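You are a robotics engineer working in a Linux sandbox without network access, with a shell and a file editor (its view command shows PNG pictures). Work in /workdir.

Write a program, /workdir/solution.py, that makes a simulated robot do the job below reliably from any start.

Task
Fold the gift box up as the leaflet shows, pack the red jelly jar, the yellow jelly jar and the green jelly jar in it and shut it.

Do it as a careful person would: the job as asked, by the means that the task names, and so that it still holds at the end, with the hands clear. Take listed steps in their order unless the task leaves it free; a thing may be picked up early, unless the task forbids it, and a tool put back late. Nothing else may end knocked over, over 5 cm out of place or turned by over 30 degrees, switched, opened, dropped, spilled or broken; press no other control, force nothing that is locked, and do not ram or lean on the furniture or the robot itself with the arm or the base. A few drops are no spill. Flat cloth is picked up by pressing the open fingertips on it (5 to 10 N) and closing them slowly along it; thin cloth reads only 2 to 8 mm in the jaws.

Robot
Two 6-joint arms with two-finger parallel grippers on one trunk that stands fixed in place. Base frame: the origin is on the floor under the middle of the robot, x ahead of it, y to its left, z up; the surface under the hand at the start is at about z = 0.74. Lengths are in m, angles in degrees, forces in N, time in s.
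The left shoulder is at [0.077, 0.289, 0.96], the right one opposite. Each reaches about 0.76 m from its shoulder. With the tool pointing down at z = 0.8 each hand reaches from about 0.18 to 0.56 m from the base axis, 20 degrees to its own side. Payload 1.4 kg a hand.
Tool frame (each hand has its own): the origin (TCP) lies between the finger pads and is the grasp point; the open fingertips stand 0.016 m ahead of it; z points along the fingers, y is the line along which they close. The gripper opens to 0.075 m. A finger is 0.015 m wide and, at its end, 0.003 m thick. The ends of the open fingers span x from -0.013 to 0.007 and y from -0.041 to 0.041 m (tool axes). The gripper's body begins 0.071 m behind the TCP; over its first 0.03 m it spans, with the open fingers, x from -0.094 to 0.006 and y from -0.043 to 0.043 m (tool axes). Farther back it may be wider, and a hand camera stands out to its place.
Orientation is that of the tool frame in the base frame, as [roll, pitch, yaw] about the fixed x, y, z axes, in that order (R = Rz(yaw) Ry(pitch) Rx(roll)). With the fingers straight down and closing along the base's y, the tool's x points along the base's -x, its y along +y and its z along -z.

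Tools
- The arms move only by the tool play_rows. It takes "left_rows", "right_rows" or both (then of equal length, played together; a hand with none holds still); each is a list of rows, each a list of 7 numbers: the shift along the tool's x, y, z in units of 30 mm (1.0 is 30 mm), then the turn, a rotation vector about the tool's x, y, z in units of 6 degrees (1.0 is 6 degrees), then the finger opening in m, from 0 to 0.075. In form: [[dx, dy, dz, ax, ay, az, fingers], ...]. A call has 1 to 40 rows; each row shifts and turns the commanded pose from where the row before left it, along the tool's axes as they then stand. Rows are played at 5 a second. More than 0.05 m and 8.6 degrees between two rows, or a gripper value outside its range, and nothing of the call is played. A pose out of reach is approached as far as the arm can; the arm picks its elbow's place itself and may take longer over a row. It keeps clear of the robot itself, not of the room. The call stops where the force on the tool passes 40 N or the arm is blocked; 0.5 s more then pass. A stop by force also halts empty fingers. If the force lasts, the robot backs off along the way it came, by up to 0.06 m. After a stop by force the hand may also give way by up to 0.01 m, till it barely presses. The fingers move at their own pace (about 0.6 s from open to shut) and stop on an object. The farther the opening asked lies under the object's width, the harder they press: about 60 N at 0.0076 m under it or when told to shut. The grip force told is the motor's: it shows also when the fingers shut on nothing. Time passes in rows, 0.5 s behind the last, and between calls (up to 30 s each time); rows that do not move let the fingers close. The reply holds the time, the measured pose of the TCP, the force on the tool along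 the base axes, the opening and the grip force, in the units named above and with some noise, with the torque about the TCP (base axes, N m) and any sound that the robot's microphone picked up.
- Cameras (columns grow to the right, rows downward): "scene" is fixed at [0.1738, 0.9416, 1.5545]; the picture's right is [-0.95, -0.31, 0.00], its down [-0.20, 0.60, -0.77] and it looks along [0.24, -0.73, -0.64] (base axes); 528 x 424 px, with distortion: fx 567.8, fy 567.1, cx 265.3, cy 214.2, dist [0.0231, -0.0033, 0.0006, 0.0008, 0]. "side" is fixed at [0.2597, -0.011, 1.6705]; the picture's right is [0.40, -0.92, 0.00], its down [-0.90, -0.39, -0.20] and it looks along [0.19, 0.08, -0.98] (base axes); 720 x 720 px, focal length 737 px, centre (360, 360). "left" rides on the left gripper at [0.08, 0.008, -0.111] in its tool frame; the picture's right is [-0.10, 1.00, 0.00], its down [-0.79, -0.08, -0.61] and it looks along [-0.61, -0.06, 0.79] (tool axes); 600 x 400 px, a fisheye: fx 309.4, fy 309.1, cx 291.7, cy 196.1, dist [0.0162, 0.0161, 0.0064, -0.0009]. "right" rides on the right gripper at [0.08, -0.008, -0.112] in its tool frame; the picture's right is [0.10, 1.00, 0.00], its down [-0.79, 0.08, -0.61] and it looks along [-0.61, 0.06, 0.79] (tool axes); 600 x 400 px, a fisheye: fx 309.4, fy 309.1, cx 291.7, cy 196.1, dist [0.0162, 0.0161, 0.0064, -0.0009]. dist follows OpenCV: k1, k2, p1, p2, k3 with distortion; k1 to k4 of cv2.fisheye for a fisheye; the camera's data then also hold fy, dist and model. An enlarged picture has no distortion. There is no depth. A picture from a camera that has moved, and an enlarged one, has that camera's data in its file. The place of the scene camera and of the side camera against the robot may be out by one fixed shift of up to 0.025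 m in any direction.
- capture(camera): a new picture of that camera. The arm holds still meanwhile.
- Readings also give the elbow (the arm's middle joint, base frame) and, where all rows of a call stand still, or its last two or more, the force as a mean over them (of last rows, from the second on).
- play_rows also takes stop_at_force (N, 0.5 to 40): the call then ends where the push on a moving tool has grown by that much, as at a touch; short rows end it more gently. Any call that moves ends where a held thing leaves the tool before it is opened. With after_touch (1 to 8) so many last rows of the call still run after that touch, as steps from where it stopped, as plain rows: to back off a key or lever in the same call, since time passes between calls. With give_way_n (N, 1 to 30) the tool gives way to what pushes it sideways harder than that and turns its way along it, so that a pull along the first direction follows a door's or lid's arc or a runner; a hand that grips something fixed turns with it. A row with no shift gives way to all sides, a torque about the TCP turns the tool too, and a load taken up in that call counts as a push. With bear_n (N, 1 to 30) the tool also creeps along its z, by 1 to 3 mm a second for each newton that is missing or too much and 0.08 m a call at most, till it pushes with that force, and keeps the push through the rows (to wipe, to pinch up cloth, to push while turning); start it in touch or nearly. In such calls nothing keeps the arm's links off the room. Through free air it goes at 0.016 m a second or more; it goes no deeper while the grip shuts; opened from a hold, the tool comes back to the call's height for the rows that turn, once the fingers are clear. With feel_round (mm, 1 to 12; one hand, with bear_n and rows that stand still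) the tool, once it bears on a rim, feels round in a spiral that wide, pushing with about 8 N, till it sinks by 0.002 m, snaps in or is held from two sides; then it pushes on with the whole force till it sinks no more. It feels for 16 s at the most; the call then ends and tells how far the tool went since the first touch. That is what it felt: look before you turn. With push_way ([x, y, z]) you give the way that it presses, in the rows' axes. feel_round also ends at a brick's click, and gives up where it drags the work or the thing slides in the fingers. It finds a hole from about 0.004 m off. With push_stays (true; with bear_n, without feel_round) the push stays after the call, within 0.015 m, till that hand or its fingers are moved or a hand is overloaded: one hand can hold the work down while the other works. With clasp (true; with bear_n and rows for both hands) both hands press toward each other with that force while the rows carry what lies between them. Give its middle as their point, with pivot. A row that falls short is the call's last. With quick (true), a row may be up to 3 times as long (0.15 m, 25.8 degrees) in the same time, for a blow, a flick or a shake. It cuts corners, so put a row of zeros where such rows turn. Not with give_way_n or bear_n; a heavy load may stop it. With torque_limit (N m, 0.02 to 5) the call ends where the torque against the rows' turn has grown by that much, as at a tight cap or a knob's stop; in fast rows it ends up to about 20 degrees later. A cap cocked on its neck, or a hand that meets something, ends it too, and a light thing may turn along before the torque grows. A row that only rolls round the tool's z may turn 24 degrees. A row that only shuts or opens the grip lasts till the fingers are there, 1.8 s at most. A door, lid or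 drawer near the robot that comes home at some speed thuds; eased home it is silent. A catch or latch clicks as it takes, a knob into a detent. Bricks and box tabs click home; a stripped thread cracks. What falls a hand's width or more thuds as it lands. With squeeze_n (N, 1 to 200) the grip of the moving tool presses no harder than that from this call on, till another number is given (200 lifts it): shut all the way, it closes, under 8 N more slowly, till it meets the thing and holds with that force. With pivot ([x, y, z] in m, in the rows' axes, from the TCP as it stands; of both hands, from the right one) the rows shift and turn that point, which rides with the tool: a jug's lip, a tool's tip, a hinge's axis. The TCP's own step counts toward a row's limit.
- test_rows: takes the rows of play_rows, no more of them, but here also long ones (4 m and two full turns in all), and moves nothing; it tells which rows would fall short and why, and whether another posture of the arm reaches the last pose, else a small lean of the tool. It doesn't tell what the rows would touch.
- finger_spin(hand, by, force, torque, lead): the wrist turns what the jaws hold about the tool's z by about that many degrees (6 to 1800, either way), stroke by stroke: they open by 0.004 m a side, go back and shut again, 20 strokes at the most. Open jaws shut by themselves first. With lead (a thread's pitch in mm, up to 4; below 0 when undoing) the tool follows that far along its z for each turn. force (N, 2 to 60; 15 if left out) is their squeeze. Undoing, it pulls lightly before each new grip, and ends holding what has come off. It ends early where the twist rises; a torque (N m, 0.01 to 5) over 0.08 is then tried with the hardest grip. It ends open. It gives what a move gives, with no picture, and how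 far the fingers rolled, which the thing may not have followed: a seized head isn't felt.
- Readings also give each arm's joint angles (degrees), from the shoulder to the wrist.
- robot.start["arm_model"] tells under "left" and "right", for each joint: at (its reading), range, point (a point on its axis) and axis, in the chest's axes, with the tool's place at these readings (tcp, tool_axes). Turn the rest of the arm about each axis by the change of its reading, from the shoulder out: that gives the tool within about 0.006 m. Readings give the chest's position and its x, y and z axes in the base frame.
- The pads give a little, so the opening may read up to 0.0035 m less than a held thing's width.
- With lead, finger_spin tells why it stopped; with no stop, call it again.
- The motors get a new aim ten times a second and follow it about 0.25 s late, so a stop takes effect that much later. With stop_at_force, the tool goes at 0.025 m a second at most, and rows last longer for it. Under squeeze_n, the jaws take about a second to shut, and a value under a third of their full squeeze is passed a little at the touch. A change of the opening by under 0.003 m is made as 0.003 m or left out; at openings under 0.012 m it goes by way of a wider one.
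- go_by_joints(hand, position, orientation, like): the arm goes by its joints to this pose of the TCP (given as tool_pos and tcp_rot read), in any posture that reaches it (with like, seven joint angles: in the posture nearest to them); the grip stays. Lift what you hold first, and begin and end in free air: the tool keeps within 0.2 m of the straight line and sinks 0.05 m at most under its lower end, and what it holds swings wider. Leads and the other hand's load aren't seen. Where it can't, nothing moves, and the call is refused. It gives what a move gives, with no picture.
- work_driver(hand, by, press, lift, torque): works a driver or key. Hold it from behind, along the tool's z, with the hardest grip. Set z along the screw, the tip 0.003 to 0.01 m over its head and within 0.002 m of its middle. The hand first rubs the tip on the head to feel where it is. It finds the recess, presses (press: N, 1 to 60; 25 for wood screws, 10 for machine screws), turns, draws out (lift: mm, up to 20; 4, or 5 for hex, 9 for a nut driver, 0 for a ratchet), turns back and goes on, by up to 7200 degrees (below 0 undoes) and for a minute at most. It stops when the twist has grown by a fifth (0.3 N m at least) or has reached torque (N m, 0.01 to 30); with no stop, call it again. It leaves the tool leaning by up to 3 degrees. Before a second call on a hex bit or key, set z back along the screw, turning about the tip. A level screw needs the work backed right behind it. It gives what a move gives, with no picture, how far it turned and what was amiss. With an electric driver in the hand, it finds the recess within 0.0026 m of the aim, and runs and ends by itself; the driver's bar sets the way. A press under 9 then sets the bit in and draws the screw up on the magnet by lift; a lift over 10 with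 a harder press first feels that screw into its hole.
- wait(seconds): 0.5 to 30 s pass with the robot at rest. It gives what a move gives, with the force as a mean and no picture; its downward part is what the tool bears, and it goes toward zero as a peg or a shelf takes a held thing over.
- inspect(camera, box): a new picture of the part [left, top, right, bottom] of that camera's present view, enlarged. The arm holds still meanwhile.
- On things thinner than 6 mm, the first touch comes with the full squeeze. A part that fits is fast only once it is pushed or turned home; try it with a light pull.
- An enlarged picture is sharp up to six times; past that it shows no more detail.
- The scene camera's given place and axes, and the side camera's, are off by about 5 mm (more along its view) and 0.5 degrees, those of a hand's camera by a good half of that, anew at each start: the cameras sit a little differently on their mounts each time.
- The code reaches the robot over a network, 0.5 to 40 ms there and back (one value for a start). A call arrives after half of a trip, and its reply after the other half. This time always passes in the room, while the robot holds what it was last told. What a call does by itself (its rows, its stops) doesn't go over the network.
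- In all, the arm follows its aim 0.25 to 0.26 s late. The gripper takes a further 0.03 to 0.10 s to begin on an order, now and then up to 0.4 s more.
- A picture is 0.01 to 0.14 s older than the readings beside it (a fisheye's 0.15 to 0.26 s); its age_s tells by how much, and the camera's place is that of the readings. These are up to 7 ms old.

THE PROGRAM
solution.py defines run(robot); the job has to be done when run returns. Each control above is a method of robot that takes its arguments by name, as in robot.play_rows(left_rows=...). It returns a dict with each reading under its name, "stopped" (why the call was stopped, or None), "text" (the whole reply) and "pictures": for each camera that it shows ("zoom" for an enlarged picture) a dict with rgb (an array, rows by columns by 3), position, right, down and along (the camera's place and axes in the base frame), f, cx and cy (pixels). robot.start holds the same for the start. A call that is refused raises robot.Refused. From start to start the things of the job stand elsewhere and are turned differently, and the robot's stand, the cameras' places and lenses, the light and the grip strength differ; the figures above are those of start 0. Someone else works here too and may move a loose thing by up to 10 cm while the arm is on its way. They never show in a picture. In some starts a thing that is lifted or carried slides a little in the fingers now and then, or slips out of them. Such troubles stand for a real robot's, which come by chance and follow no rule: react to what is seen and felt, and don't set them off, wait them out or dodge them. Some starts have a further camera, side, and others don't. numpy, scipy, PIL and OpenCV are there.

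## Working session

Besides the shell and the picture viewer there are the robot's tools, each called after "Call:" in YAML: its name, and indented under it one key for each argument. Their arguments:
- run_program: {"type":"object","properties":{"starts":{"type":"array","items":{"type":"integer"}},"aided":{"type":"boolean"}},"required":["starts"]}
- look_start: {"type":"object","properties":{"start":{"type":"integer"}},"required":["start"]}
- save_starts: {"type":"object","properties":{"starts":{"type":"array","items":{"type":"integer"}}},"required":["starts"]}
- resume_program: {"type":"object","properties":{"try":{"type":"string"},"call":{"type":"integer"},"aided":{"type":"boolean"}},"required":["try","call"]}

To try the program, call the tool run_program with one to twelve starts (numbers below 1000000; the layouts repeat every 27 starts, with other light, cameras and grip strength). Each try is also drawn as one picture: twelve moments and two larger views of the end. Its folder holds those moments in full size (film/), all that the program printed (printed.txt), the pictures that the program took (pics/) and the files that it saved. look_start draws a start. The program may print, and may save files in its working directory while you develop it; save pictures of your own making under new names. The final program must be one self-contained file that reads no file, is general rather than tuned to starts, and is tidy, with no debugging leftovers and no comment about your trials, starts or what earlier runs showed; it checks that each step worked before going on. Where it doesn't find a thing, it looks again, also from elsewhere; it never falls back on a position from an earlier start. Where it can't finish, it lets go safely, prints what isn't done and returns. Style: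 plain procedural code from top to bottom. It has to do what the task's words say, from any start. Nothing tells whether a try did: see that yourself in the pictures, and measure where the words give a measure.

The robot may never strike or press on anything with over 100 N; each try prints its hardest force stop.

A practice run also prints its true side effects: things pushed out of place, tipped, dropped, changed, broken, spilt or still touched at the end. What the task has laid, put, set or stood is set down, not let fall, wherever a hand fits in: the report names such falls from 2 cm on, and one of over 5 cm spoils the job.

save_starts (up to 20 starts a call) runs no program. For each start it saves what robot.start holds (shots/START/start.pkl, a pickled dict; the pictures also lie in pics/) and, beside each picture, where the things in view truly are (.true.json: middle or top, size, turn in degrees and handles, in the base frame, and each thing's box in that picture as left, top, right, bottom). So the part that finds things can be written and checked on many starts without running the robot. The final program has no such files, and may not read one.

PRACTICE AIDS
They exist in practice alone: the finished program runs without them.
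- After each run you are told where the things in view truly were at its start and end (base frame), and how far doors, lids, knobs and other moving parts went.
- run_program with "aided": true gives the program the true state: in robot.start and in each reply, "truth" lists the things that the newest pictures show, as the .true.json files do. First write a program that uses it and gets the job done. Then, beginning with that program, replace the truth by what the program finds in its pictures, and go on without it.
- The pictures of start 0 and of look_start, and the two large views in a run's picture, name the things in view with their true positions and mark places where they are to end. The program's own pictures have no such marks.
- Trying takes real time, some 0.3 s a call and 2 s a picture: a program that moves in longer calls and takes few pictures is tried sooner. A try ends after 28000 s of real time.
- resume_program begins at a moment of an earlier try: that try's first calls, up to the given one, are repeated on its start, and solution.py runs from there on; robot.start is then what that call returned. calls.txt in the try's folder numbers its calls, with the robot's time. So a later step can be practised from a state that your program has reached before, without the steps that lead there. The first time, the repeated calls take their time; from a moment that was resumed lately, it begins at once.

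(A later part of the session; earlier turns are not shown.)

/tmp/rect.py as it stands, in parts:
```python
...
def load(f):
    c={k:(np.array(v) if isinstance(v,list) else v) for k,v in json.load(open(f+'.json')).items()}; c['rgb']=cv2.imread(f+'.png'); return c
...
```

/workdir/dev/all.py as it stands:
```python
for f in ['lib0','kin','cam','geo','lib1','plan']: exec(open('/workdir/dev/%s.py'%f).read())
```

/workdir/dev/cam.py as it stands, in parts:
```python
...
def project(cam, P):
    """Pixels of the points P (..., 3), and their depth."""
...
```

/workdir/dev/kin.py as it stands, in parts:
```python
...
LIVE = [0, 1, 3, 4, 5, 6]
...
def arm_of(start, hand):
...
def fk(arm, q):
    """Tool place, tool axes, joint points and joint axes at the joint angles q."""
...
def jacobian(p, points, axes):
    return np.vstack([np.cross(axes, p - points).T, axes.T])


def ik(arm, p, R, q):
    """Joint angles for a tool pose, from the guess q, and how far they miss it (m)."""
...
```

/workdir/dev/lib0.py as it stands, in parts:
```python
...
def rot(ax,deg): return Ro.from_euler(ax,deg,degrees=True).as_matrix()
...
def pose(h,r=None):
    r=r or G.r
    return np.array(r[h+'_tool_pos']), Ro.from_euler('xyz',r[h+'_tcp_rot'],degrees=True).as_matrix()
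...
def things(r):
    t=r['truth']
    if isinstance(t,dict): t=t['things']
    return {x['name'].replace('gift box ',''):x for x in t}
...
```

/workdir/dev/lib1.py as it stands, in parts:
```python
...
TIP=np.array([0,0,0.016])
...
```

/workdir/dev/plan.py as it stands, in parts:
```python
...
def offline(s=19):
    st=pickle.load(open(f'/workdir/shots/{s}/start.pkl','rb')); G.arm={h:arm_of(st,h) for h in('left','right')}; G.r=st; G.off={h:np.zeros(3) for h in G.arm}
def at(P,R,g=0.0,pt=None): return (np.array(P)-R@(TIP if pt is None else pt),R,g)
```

View /tmp/s.jpg

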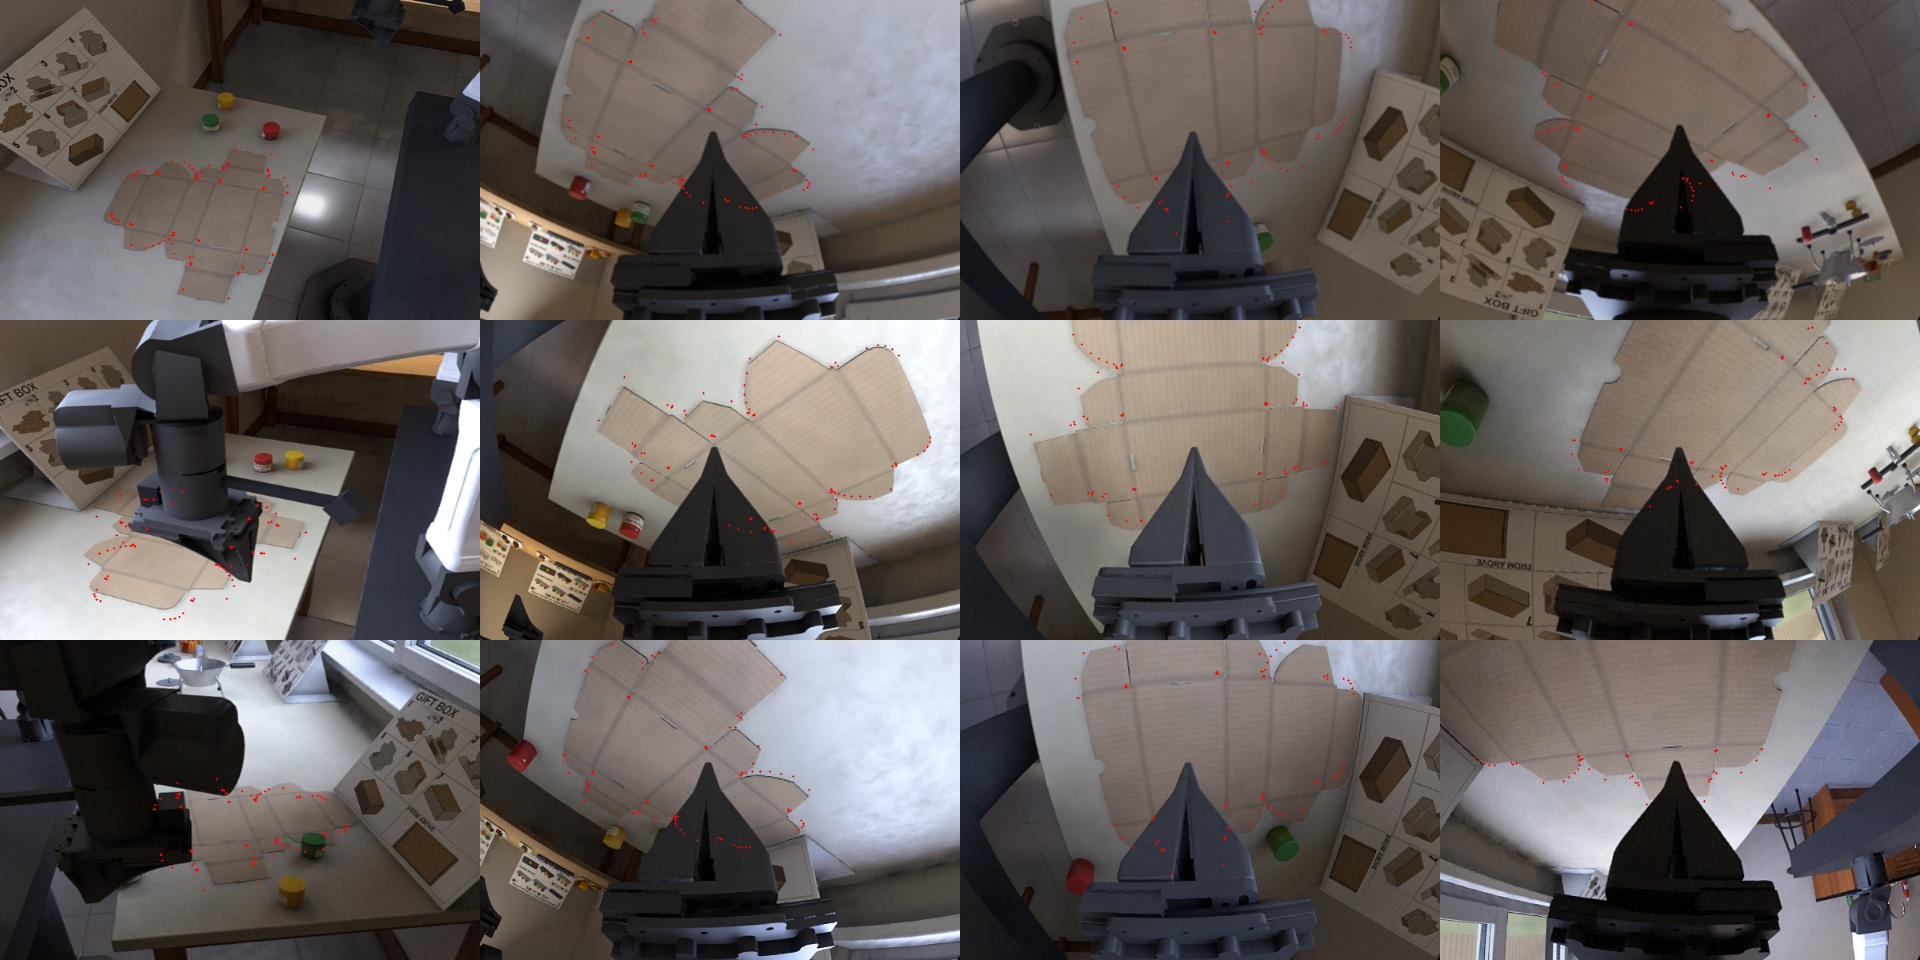

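```bash
cd /workdir; cat > dev/edge0.py <<'EOF'
def rim_samples(step=5.0):
    """cut edges of the flat blank: points and inward normals"""
    out=[]
    polys={n:np.array(p[3],'f') for n,p in PANELS.items()}
    for n,o in polys.items():
        m=o.mean(0)
        for a,b in zip(o,np.roll(o,-1,0)):
            L=np.linalg.norm(b-a); t=(b-a)/L; nn=np.array([-t[1],t[0]]); nn*=np.sign(nn@(m-a))
            k=max(1,int(L/step))
            for u in (np.arange(k)+.5)/k:
                p=a+(b-a)*u; q=p-nn*4
                if any(cv2.pointPolygonTest(v,(float(q[0]),float(q[1])),False)>=0 for v in polys.values()): continue
                if abs(p[0])<14 and p[1]<-100 or abs(p[1])<12 and abs(p[0])>205: continue
                out.append(np.r_[p,t,nn])
    return np.array(out)
RIM=rim_samples()
def moved(cam,x):
    Q=Ro.from_rotvec(x[3:6]).as_matrix()
    return {**cam,'position':cam['position']+x[:3],**{k:Q@cam[k] for k in('right','down','along')}}
def feat(rgb):
    f=cv2.GaussianBlur(rgb.astype('f'),(0,0),0.8)+4
    l=np.log(f)
    return np.dstack([l[...,0]-0.5*l[...,1]-0.5*l[...,2],l.mean(2)])
def fit_cam(cam,c,Rb):
    F=feat(cam['rgb']); H,Wd=F.shape[:2]
    X=lambda p,z=1.2: c+np.c_[p,np.full(len(p),z)]@Rb.T/1000
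    P=X(RIM[:,:2]); x=np.zeros(6); prior=np.diag(1/np.array([.01]*3+[.05]*3)**2)
    for L,sigs in ((24,(12,8,5,3)),(8,(3,2,1.2)),(4,(1.2,.8,.8))):
        cm=moved(cam,x); u,z=project(cm,P); t=project(cm,X(RIM[:,:2]+RIM[:,2:4]))[0]-u; t/=np.linalg.norm(t,axis=1)[:,None]
        n=np.c_[-t[:,1],t[:,0]]; n*=np.sign(((project(cm,X(RIM[:,:2]+RIM[:,4:6]))[0]-u)*n).sum(1))[:,None]
        s=np.arange(-L-2,L+2.1,0.5)
        U=(u[:,None]+n[:,None]*s[None,:,None]).astype('f')
        prof=sum(cv2.remap(F,U+(t*k).astype('f')[:,None],None,cv2.INTER_LINEAR,borderMode=cv2.BORDER_REPLICATE) for k in(-2,0,2))/3
        sc=np.clip((prof[:,6:,0]-prof[:,:-6,0])/0.08,0,2)*(np.abs(prof[:,6:,1]-prof[:,:-6,1])<0.7); s=s[3:-3]
        ok=(u[:,0]>4)&(u[:,0]<Wd-4)&(u[:,1]>4)&(u[:,1]<H-4)&(z>0.03)
        if cam.get('model')=='fisheye': ok&=~((u[:,1]>150)&(np.abs(u[:,0]-295)<20+(u[:,1]-150)*0.7))
        J=np.stack([((project(moved(cam,x+e*1e-4),P)[0]-u)*n).sum(1)/1e-4 for e in np.eye(6)],1)[ok]; sc=sc[ok]**3
        dx=np.zeros(6)
        for sg in sigs:
            for _ in range(4):
                d=J@dx; w=sc*np.exp(-.5*((s-d[:,None])/sg)**2); m=(w@s)/(w.sum(1)+1e-9); ww=w.sum(1)/(w.sum(1)+1.0)
                Hs=J.T@(J*ww[:,None])/sg**2/4
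                dx=np.linalg.solve(Hs+prior,J.T@(ww*m)/sg**2/4-prior@x)
        x=x+dx
    return x,Hs,ww.sum(),np.sqrt((ww*(m-J@dx)**2).sum()/ww.sum())
def true_pose(st0):
    t=things(st0); b=t['gift box']; c=np.array(b['centre']); c[2]=0.74
    from scipy.optimize import least_squares
    L={'front wall':(0,-51),'back wall':(0,51),'left outer wall':(-90.8,0),'right outer wall':(90.8,0),'left inner wall':(-153.7,0),'right inner wall':(153.7,0),'left wall top':(-148.8,0),'right wall top':(148.8,0),'lid':(0,109.1),'tuck flap':(0,208.7)}
    ks=[k for k in L if k in t]
    f=lambda x: np.r_[np.concatenate([x[:2]+rot('z',x[2])[:2,:2]@L[k]/1000-t[k]['pivot'][:2] for k in ks]),x[:2]-c[:2]]
    x=least_squares(f,[*c[:2],b['yaw']]).x
    return np.r_[x[:2],0.74],rot('z',x[2])
EOF
cat > /tmp/t.py <<'EOF'
exec(open('/workdir/dev/all.py').read()); exec(open('/workdir/dev/edge0.py').read())
res={}
for s in (19,7,5):
    st0,out=pickle.load(open(f'runs/024_start{s}/cal.pkl','rb')); c,Rb=true_pose(st0); res[s]=[]
    for h,n,r in out[2:]:
        cam=r['pictures'][h]; x,Hs,nn,rms=fit_cam(cam,c,Rb); p,R=pose(h,r)
        tip=p+R@TIP; e=x[:3]+np.cross(x[3:],tip-cam['position'])
        q=np.array(r[h+'_joint angles'])[LIVE]
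        res[s].append((h,q,x,Hs,cam['position'],p,R,nn,rms))
        if s==19 or n<3: print(s,h[0],q.round().astype(int),'tip',(e*1000).round(1),'rot(tool)',np.degrees(R.T@x[3:]).round(1),'n %d rms %.2f'%(nn,rms))
pickle.dump(res,open('/tmp/cal.pkl','wb'))
EOF
time python3 /tmp/t.py
```

```text
Traceback (most recent call last):
  File "/tmp/t.py", line 6, in <module>
    cam=r['pictures'][h]; x,Hs,nn,rms=fit_cam(cam,c,Rb); p,R=pose(h,r)
                                                             ~~~~^^^^^
  File "<string>", line 11, in pose
KeyError: 'left_tool_pos'

real	0m0.727s
user	0m0.762s
sys	0m0.096s
```

```bash
cd /workdir; cat > /tmp/t.py <<'EOF'
exec(open('/workdir/dev/all.py').read()); exec(open('/workdir/dev/edge0.py').read())
res={}
ax=lambda c: np.array([c['right'],c['down'],c['along']]).T
for s in (19,7,5):
    st0,out=pickle.load(open(f'runs/024_start{s}/cal.pkl','rb')); c,Rb=true_pose(st0); res[s]=[]
    for h,n,r in out[2:]:
        cam=r['pictures'][h]; x,Hs,nn,rms=fit_cam(cam,c,Rb)
        p0,R0=pose(h,st0); c0=st0['pictures'][h]; R=ax(cam)@ax(c0).T@R0; p=cam['position']-R@R0.T@(c0['position']-p0)
        tip=p+R@TIP; e=x[:3]+np.cross(x[3:],tip-cam['position'])
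        arm=arm_of(st0,h); q,miss=ik(arm,p,R,arm['at'])
        res[s].append((h,q,x,Hs,cam['position'],p,R,nn,rms,arm))
        if s==19 or n<3: print(s,h[0],np.degrees(q).round().astype(int),'tip',(e*1000).round(1),'rot(tool)',np.degrees(R.T@x[3:]).round(1),'n %d rms %.2f'%(nn,rms))
pickle.dump(res,open('/tmp/cal.pkl','wb'))
EOF
time python3 /tmp/t.py
```

```text
19 l [  7  43  73  59  70 -34] tip [ 1.  -2.4 -5. ] rot(tool) [-3.  -2.   0.6] n 163 rms 0.10
19 l [ 15  45  57  79  77 -58] tip [ 0.7 -3.6 -6.4] rot(tool) [-3.5 -0.9  0.3] n 149 rms 0.10
19 l [ 28  10 121  25 100  -3] tip [ 1.7 -5.5  2.1] rot(tool) [-1.3 -3.5 -1.1] n 191 rms 0.15
19 l [ 38  47  56  72 102 -49] tip [-1.3 -6.3 -3.7] rot(tool) [-3.6 -1.6 -1.2] n 122 rms 0.18
19 l [ 51  26 110  15 105 -34] tip [-1.7 -8.   3. ] rot(tool) [-2.5 -2.1 -0.7] n 94 rms 0.09
19 l [ 28  50  60  72  92 -56] tip [ 0.7 -4.1 -5.5] rot(tool) [-3.8 -1.1 -0.8] n 146 rms 0.14
19 l [18 30 93 51 83 -1] tip [ 2.2 -3.5 -4.4] rot(tool) [-1.5 -3.3 -0.2] n 160 rms 0.09
19 l [ 53  44  89  41 132 -18] tip [-3.  -6.5 -0.1] rot(tool) [-2.1 -2.6 -2.8] n 122 rms 0.14
19 l [32 30 90 51 94 29] tip [ 0.8 -7.9 -3. ] rot(tool) [ 0.3 -3.7 -0.6] n 188 rms 0.14
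19 l [ 54  42  75  70 124  18] tip [ -2.  -10.4  -4.9] rot(tool) [-0.6 -3.6 -2.7] n 157 rms 0.12
19 l [22 42 84 30 83 61] tip [-0.  -5.2 -0.4] rot(tool) [ 2.4 -2.8  0.1] n 110 rms 0.17
19 l [ 21  16 132  -2  73  62] tip [ 0.6 -6.4  3.3] rot(tool) [ 2.2 -2.7  0.6] n 135 rms 0.13
19 l [ 27  44  66  59  92 -17] tip [ 1.1 -4.5 -3.1] rot(tool) [-2.2 -3.1 -0.8] n 143 rms 0.10
19 l [ 17  33  93  41  66 -24] tip [ 0.9 -3.8 -4.6] rot(tool) [-2.6 -2.4  0.8] n 148 rms 0.12
19 l [  7  38  82  60  67 -78] tip [ 1.5 -1.7 -5.2] rot(tool) [-3.3  0.6  0.9] n 164 rms 0.11
19 l [ 27  35  92  50  89 -29] tip [ 1.1 -5.3 -4.5] rot(tool) [-2.6 -2.6 -0.4] n 149 rms 0.12
19 r [ 49  22 106  25 100 -34] tip [-2.5  5.5 10.7] rot(tool) [ 0.4 -3.7 -0.1] n 126 rms 0.21
19 r [ 30  42  68  67  85 -51] tip [4.1 3.8 4.5] rot(tool) [ 1.8 -3.7 -0.5] n 169 rms 0.15
19 r [40 48 60 60 94  5] tip [-1.9  4.7  5. ] rot(tool) [-1.8 -3.1 -0. ] n 152 rms 0.13
19 r [ 43  48  61  57  88 -23] tip [1.  3.7 5.8] rot(tool) [ 0.2 -3.8 -0.3] n 150 rms 0.21
19 r [27 31 94 38 76  7] tip [0.5 0.1 8. ] rot(tool) [-1.6 -3.2 -1.1] n 192 rms 0.14
19 r [31 48 67 54 58 11] tip [ 1.2 -1.5  5. ] rot(tool) [-1.9 -3.1 -2.3] n 143 rms 0.15
19 r [ 40  55  50  58  91 -28] tip [0.5 3.3 6.3] rot(tool) [ 0.3 -3.9 -0.3] n 136 rms 0.16
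19 r [ 31  52  63  50  72 -44] tip [ 3.9 -0.1  6.3] rot(tool) [ 1.6 -3.5 -1.4] n 151 rms 0.16
19 r [ 36  71  25  76  79 -71] tip [ 6.9 10.9  0.2] rot(tool) [ 3.  -3.3 -2.9] n 22 rms 0.27
19 r [ 34  56  54  71  91 -42] tip [-11.6  -3.5  -9.6] rot(tool) [-1.1 -1.7 -0.2] n 151 rms 0.13
19 r [ 55  34  99  28 108 -37] tip [-3.3  6.8  9.1] rot(tool) [ 0.3 -3.1  0.2] n 117 rms 0.24
19 r [ 51  47  64  62 103   3] tip [-3.6  6.8  4.5] rot(tool) [-2.  -3.2  0.3] n 156 rms 0.17
19 r [ 44  40  72  55  95 -60] tip [1.1 9.6 7.1] rot(tool) [ 2.1 -2.6 -0.1] n 112 rms 0.08
19 r [ 56  35  98  37 133 -33] tip [-6.   7.4  2. ] rot(tool) [-0.4 -2.7  1.9] n 145 rms 0.15
19 r [ 26  54  56  57  86 -31] tip [2.1 0.3 6.2] rot(tool) [ 0.7 -3.8 -0.4] n 161 rms 0.11
19 r [ 54  50  64  52 121 -39] tip [-3.7  8.4  3.8] rot(tool) [ 0.3 -2.9  1. ] n 109 rms 0.23
7 l [ 10  18 112  44  71 -32] tip [-1.1 -2.  -4.6] rot(tool) [-1.7  2.4  1.1] n 183 rms 0.14
7 l [ 14  36  72  73  77 -58] tip [-0.6 -1.4 -2.7] rot(tool) [-0.5  3.   1.1] n 153 rms 0.11
7 l [ 17  51  45  79  87 -37] tip [-0.3 -1.8 -2.3] rot(tool) [-1.3  2.6  1.4] n 143 rms 0.12
7 r [ 47  19 111  23  99 -36] tip [ 4.1 -3.4 -4.6] rot(tool) [ 0.1  1.3 -1.4] n 169 rms 0.12
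7 r [ 42  40  75  51  88 -25] tip [ 3.9 -3.6 -5. ] rot(tool) [ 0.6  1.4 -1.2] n 175 rms 0.13
7 r [30 54 54 54 77  9] tip [ 2.5 -5.  -6.7] rot(tool) [ 1.3  0.5 -1. ] n 147 rms 0.15
5 l [  7  34  88  53  70 -34] tip [ 1.6 -1.7 -3. ] rot(tool) [ 1.5  0.8 -3. ] n 162 rms 0.13
5 l [ 15  33  77  70  77 -57] tip [-0.4 -2.2 -4.8] rot(tool) [ 1.6  0.  -2.8] n 147 rms 0.12
5 l [ 35  43  59  72  88 -19] tip [ 0.2  2.5 -5.3] rot(tool) [ 1.4  1.  -2.5] n 131 rms 0.16
5 r [28 60 41 77 88 54] tip [ 2.4 -0.4 -1.8] rot(tool) [-1.5 -0.5  1.8] n 126 rms 0.14
5 r [ 29  14 116  20  81  67] tip [ 1.3 -3.3  2.2] rot(tool) [-1.4 -0.2  1.5] n 136 rms 0.17
5 r [ 39  51  60  56  71 -45] tip [-0.4  6.5  0.6] rot(tool) [-0.  -0.8  1.1] n 93 rms 0.18
real	0m2.272s
user	0m2.252s
sys	0m0.212s
```

```bash
cd /workdir; cat > /tmp/t.py <<'EOF'
exec(open('/workdir/dev/all.py').read())
res=pickle.load(open('/tmp/cal.pkl','rb'))
def grav(arm,q):
    p,R,pts,ax=fk(arm,q)
    ms=[(1,(pts[1]+pts[2])/2,1.4),(2,(pts[2]+pts[3])/2,1.0),(3,(pts[3]+pts[4])/2,0.45),(4,pts[4],0.4),(5,p+R@[-0.035,0,-0.11],0.75)]
    return np.array([sum(ax[j]@np.cross(c-pts[j],[0,0,-9.81*m]) for k,c,m in ms if k>=j) for j in range(6)])
for s in res:
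  for h in ('left','right'):
    D=[d for d in res[s] if d[0]==h and d[7]>60]
    for model in ('off','off+mount','off+mount+flex','off+mount+gain','off+mount+base'):
        As=[];ys=[];Ws=[];Ts=[]
        for _,q,x,Hs,cp,p,R,nn,rms,arm in D:
            _,_,pts,ax=fk(arm,q); J=jacobian(cp,pts,ax); M=np.kron(np.eye(2),R)
            Ab=np.block([[np.eye(3),-np.cross(np.eye(3),cp-pts[0]).T.T*-1],[np.zeros((3,3)),np.eye(3)]])
            A_=[J]+([M] if 'mount' in model else [])+([J*grav(arm,q)] if 'flex' in model else [])+([J*(q-arm['at'])] if 'gain' in model else [])+([np.eye(6)[:,:3]] if 'base' in model else [])
            As.append(np.hstack(A_)); ys.append(x); Ws.append(Hs); d=p+R@TIP-cp
            Ts.append(np.c_[np.eye(3),np.array([np.cross(e,d) for e in np.eye(3)]).T])
        sig=[0.05]*6+([0.003]*3+[0.005]*3 if 'mount' in model else [])+([0.02]*6 if 'flex' in model or 'gain' in model else [])+([0.005]*3 if 'base' in model else [])
        w=np.ones(len(D))
        Wt=[np.linalg.inv(np.linalg.inv(H)*0.25+np.diag([.0005**2]*3+[.002**2]*3)) for H in Ws]
        for it in range(6):
            th=np.linalg.solve(sum(k*a.T@H@a for k,a,H in zip(w,As,Wt))+np.diag(1/np.array(sig)**2),sum(k*a.T@H@y for k,a,H,y in zip(w,As,Wt,ys)))
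            e=np.array([T@(y-a@th) for T,y,a in zip(Ts,ys,As)])*1000; w=1/(1+(np.linalg.norm(e,axis=1)/3)**4)
        er=np.degrees([(y-a@th)[3:] for y,a in zip(ys,As)])
        g=w>0.1
        print(s,h[0],model.ljust(15),'tip',np.sqrt((e[g]**2).mean(0)).round(1),'rot',np.sqrt((er[g]**2).mean(0)).round(2),g.sum(),'|',np.degrees(th[:6]).round(1),(th[6:9]*1000).round(1),np.degrees(th[9:]).round(1))
EOF
python3 /tmp/t.py
```

```text
19 l off             tip [2.  2.3 1.3] rot [0.23 0.16 0.14] 11 | [ 0.9 -2.5  5.  -6.2  1.4  1.4] [] []
19 l off+mount       tip [1.9 1.9 1.4] rot [0.1  0.18 0.14] 13 | [ 0.8 -1.7  3.2 -4.7  1.3  1.3] [ 3.4 -3.1  2.3] [-0.2 -0.3  0.1]
19 l off+mount+flex  tip [1.6 1.6 1.2] rot [0.16 0.23 0.15] 14 | [ 0.9 -1.7  0.  -4.8  1.2  1.3] [ 2.9 -2.3  1.5] [-0.3 -0.4  0.   0.  -0.   0.7 -0.4  1.3  0.8]
19 l off+mount+gain  tip [1.  1.6 1.5] rot [0.31 0.25 0.24] 16 | [ 1.1 -2.1  3.9 -5.2  1.2  1.3] [ 2.2 -1.2  3.6] [-0.2 -0.3  0.   0.5 -0.8 -1.4 -0.6 -0.5 -0.1]
19 l off+mount+base  tip [0.6 1.  0.6] rot [0.18 0.14 0.19] 16 | [ 0.3  0.2 -0.1 -3.5  1.3  0.8] [1.2 0.3 5.4] [-0.1 -0.2 -0.  -0.8  0.   0.1]
19 r off             tip [2.2 1.7 1. ] rot [0.09 0.13 0.07] 6 | [-0.5 -4.2  6.5 -5.9 -1.5 -0.7] [] []
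19 r off+mount       tip [1.1 1.8 1. ] rot [0.22 0.24 0.09] 10 | [-0.2 -1.2  2.9 -4.8 -1.8 -0.4] [ 5.9  1.4 -9.2] [ 0.4 -0.2 -0. ]
19 r off+mount+flex  tip [0.7 1.9 1.4] rot [0.46 0.22 0.18] 12 | [-0.2 -0.4 -2.6 -4.4 -1.8 -0.5] [ 5.7  1.2 -8.7] [ 0.4 -0.3 -0.   0.  -0.1  1.  -0.6  1.6 -0.2]
19 r off+mount+gain  tip [0.6 1.6 1.5] rot [0.41 0.21 0.23] 13 | [-0.5 -1.2  2.5 -4.9 -1.8 -0.5] [ 4.9  0.3 -6.9] [ 0.4 -0.2 -0.   0.6 -0.9 -1.4 -0.9 -0.6 -0. ]
19 r off+mount+base  tip [0.4 1.1 0.9] rot [0.26 0.16 0.18] 14 | [-0.9  0.6 -0.9 -3.  -1.9 -1.2] [ 2.6 -1.7 -6. ] [ 0.3 -0.1  0.  -0.8 -0.1  0. ]
7 l off             tip [1.5 1.7 1.4] rot [0.19 0.24 0.15] 16 | [ 1.3  1.4 -1.1  0.8  2.9 -0.2] [] []
7 l off+mount       tip [1.2 1.1 1.2] rot [0.18 0.17 0.17] 16 | [ 1.3  0.5 -0.6  1.   3.1 -0.3] [-2.   0.2  4. ] [ 0.3 -0.  -0. ]
7 l off+mount+flex  tip [1.  1.  1.1] rot [0.17 0.18 0.18] 16 | [ 1.3  0.7 -1.2  0.9  3.2 -0.3] [-1.9  0.1  4.3] [ 0.3 -0.  -0.   0.  -0.   0.1  0.5 -0.5 -0.7]
7 l off+mount+gain  tip [0.9 0.9 1.1] rot [0.16 0.2  0.2 ] 16 | [ 1.2  0.6 -0.9  1.2  3.2 -0.3] [-1.7 -0.3  3.9] [ 0.3 -0.   0.  -0.2  0.3  0.4  0.1  0.2 -0. ]
7 l off+mount+base  tip [0.7 0.7 1.1] rot [0.15 0.17 0.17] 16 | [ 1.  -0.4  0.5  0.9  3.1 -0.5] [-1.5 -0.6  1.6] [ 0.2 -0.   0.   0.2 -0.2 -0.2]
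7 r off             tip [1.4 1.4 1.2] rot [0.15 0.17 0.11] 16 | [-0.2  1.4 -1.   0.6  0.9 -1.4] [] []
7 r off+mount       tip [0.9 0.8 1.2] rot [0.11 0.12 0.08] 16 | [-0.1  0.6 -0.2  0.7  1.1 -1.4] [-2.1 -1.6  3.5] [-0.  -0.2  0. ]
7 r off+mount+flex  tip [0.8 0.8 1.3] rot [0.1  0.11 0.07] 16 | [-0.1  0.3  1.   0.5  1.  -1.3] [-1.9 -1.7  4.2] [-0.  -0.2  0.   0.   0.  -0.2  0.5  0.7 -0.4]
7 r off+mount+gain  tip [0.8 0.7 1.2] rot [0.09 0.11 0.08] 16 | [-0.   0.5 -0.4  0.7  1.  -1.3] [-1.8 -1.7  3.9] [ 0.  -0.2  0.  -0.2  0.2  0.  -0.5 -0.3  0. ]
7 r off+mount+base  tip [0.8 0.8 1.3] rot [0.11 0.11 0.07] 16 | [-0.1  0.4  0.2  0.5  1.1 -1.4] [-1.4 -1.8  2.8] [-0.  -0.3  0.   0.   0.1  0. ]
5 l off             tip [1.7 2.4 1. ] rot [0.27 0.26 0.19] 12 | [-1.2  1.9 -1.7  1.4 -1.   1.4] [] []
5 l off+mount       tip [1.2 1.3 1.1] rot [0.21 0.22 0.18] 16 | [-0.9  0.7 -0.4  1.2 -1.1  1.6] [-5.4  2.2  2.5] [-0.1  0.2 -0.1]
5 l off+mount+flex  tip [0.9 1.3 0.9] rot [0.23 0.17 0.19] 16 | [-0.8  0.8 -2.1  1.1 -1.1  1.7] [-5.3  2.3  2.9] [-0.1  0.2 -0.1  0.  -0.   0.3  0.6  1.   1.1]
5 l off+mount+gain  tip [1.2 1.1 0.9] rot [0.19 0.17 0.23] 16 | [-0.9  0.9 -0.5  1.1 -1.1  1.6] [-4.8  2.2  1.7] [-0.1  0.1 -0.1 -0.5 -0.4 -0.2 -0.2 -0.5 -0.1]
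5 l off+mount+base  tip [0.9 0.7 0.8] rot [0.11 0.21 0.15] 16 | [-0.2  0.1  0.   1.4 -1.1  2.2] [-4.9  1.6  1.6] [-0.1  0.1 -0.1  0.3  0.2 -0.2]
5 r off             tip [1.7 1.5 1.3] rot [0.31 0.23 0.31] 14 | [-0.1 -1.1  2.3 -2.8 -0.9  1.9] [] []
5 r off+mount       tip [1.4 1.5 1.2] rot [0.33 0.21 0.25] 16 | [-0.3 -0.8  2.1 -2.5 -1.   1.6] [-1.2  1.  -1.2] [ 0.2 -0.5 -0. ]
5 r off+mount+flex  tip [1.2 1.3 0.8] rot [0.34 0.2  0.25] 16 | [-0.3 -1.9  1.8 -2.3 -1.1  1.6] [-1.3  0.6  0.5] [ 0.2 -0.5  0.   0.   0.1  0.1  0.2  1.6 -0.1]
5 r off+mount+gain  tip [0.9 1.  0.6] rot [0.28 0.19 0.25] 16 | [-0.4 -1.2  2.3 -2.9 -1.   1.6] [-2.  -0.4  1.6] [ 0.1 -0.4  0.   0.7 -0.5 -1.2 -1.2 -0.5 -0.2]
5 r off+mount+base  tip [0.5 1.3 0.7] rot [0.31 0.21 0.27] 16 | [-0.4  0.4 -0.2 -1.5 -1.   1.5] [-2.7 -0.  -0.2] [ 0.1 -0.4  0.  -0.4 -0.2 -0. ]
```

```bash
cd /workdir; cat > /tmp/t.py <<'EOF'
exec(open('/workdir/dev/all.py').read())
ims=[]; N=280
xs=np.linspace(0.9,0.06,N); ys=np.linspace(0.5,-0.46,int(N*0.96/0.84))
P=np.stack(np.broadcast_arrays(xs[:,None],ys[None],0.74),-1)
px=lambda x,y:(int((0.5-y)/0.003),int((0.9-x)/0.003))
for s in range(27):
    st0=pickle.load(open(f'shots/{s}/start.pkl','rb')); cam=st0['pictures']['side']
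    u,z=project(cam,P); im=cv2.remap(cam['rgb'][...,::-1],u.astype('f'),None,cv2.INTER_LINEAR)
    im=(255*np.clip(im/np.percentile(im,97),0,1)**0.6).astype(np.uint8)
    cv2.circle(im,px(0.42,0.04),3,(0,0,255),-1); cv2.circle(im,px(0.42,0.04),int(0.215/0.003),(0,0,255),1)
    cv2.putText(im,str(s),(3,18),0,0.7,(0,255,255),2); ims.append(im)
ims.append(ims[0]*0)
cv2.imwrite('/tmp/s.jpg',np.vstack([np.hstack(ims[i:i+6]) if i<24 else np.hstack(ims[24:]+[ims[0]*0]*2) for i in range(0,28,6)]))
EOF
python3 /tmp/t.py
```

```text
(no output)
```

View /tmp/s.jpg

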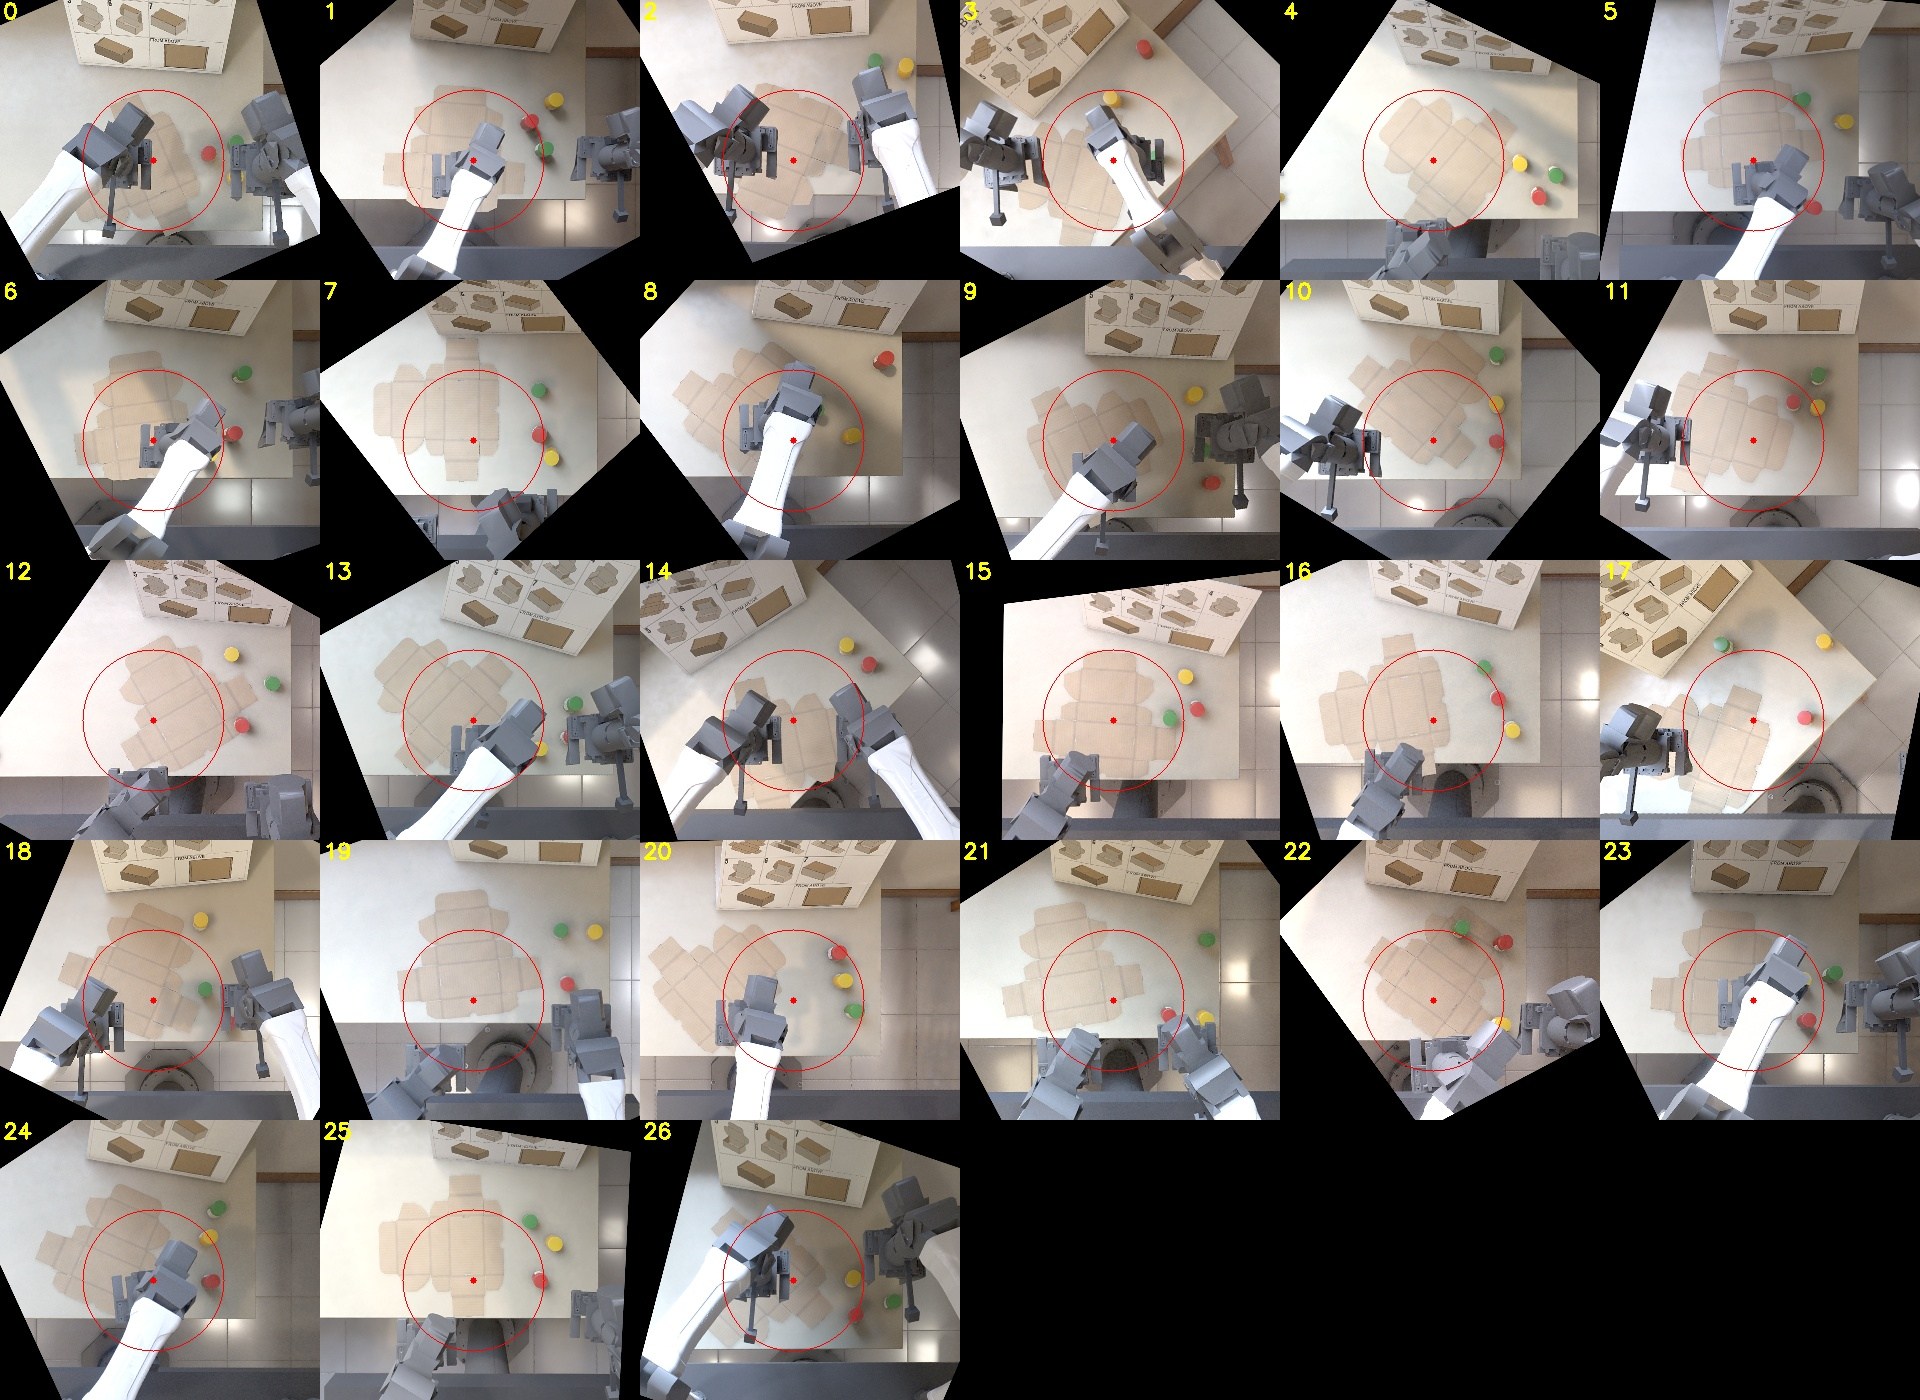

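```bash
cd /workdir; cat > /tmp/t.py <<'EOF'
exec(open('/workdir/dev/all.py').read())
res=pickle.load(open('/tmp/cal.pkl','rb')); ims=[]
ax=lambda c: np.array([c['right'],c['down'],c['along']]).T
for s in res:
  st0,out=pickle.load(open(f'runs/024_start{s}/cal.pkl','rb'))
  for h in ('left','right'):
    D=[d for d in res[s] if d[0]==h and d[7]>60]; As=[];ys=[];Ws=[];Ts=[]
    for _,q,x,Hs,cp,p,R,nn,rms,arm in D:
        _,_,pts,axs=fk(arm,q); As.append(np.hstack([jacobian(cp,pts,axs),np.kron(np.eye(2),R),np.eye(6)[:,:3]])); ys.append(x); Ws.append(Hs); d=p+R@TIP-cp
        Ts.append(np.c_[np.eye(3),np.array([np.cross(e,d) for e in np.eye(3)]).T])
    sig=[0.01,0.01,0.01,0.05,0.05,0.05]+[0.004]*3+[0.005]*3+[0.015]*3; w=np.ones(len(D))
    Wt=[np.linalg.inv(np.linalg.inv(H)*0.25+np.diag([.0005**2]*3+[.002**2]*3)) for H in Ws]
    for it in range(6):
        Hh=sum(k*a.T@H@a for k,a,H in zip(w,As,Wt))+np.diag(1/np.array(sig)**2)
        th=np.linalg.solve(Hh,sum(k*a.T@H@y for k,a,H,y in zip(w,As,Wt,ys)))
        e=np.array([T@(y-a@th) for T,y,a in zip(Ts,ys,As)])*1000; w=1/(1+(np.linalg.norm(e,axis=1)/3)**4)
    p0,R0=pose(h,st0); c0=st0['pictures'][h]
    Q=Ro.from_rotvec(th[9:12]).as_matrix(); M=Q@R0.T@ax(c0)
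    cam={**c0,'position':R0.T@(c0['position']-p0)+th[6:9],'right':M[:,0],'down':M[:,1],'along':M[:,2]}
    im=np.median([r['pictures'][h]['rgb'] for hh,n,r in out if hh==h],0).astype(np.uint8)[...,::-1]
    big=cv2.resize(im[130:210,255:335],None,fx=4,fy=4,interpolation=cv2.INTER_CUBIC)
    for P in ([6.5,2.7,16],[6.5,-2.7,16],[6.5,7,-12],[6.5,-7,-12]):
        u=project(cam,np.array(P)/1000)[0]; cv2.circle(big,tuple(int(x) for x in (u-[255,130]+.5)*4),2,(0,0,255),-1)
    ims.append(big); print(s,h,np.degrees(th[:6]).round(1),(th[6:9]*1000).round(1),np.degrees(th[9:12]).round(2),(th[12:]*1000).round(1),'sd mount',(np.sqrt(np.diag(np.linalg.inv(Hh)))[6:9]*1000).round(1),np.sqrt((e[w>.1]**2).mean(0)).round(1))
cv2.imwrite('/tmp/s.jpg',np.vstack([np.hstack(ims[0::2]),np.hstack(ims[1::2])]))
EOF
python3 /tmp/t.py
```

```text
19 left [ 0.3  0.3 -0.2 -3.5  1.3  0.8] [1.2 0.4 5.6] [-0.1  -0.22 -0.01] [-14.4   0.2   2.7] sd mount [0.3 0.7 0.6] [0.6 1.  0.6]
19 right [-0.9  0.5 -0.8 -3.  -1.9 -1.2] [ 2.5 -1.8 -6.2] [ 0.27 -0.13  0.01] [-13.6  -0.8  -0.3] sd mount [0.6 0.7 0.8] [0.4 1.1 1. ]
7 left [ 1.  -0.4  0.5  0.9  3.1 -0.5] [-1.5 -0.6  1.6] [ 0.24 -0.03  0.01] [ 4.1 -3.6 -3.7] sd mount [0.3 0.7 0.6] [0.6 0.7 1.1]
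7 right [-0.1  0.4  0.2  0.6  1.1 -1.4] [-1.4 -1.8  2.8] [-0.05 -0.26  0.01] [ 0.9  1.5 -0.5] sd mount [0.4 0.7 0.8] [0.7 0.8 1.3]
5 left [-0.2  0.1  0.   1.4 -1.   2.3] [-4.9  1.7  1.6] [-0.07  0.05 -0.04] [ 4.8  3.9 -3.7] sd mount [0.3 0.7 0.7] [0.8 0.7 0.8]
5 right [-0.4  0.4 -0.2 -1.5 -1.   1.5] [-2.7 -0.1 -0.1] [ 0.13 -0.35  0.02] [-6.9 -3.9 -0.9] sd mount [0.4 0.7 0.8] [0.6 1.3 0.7]
```

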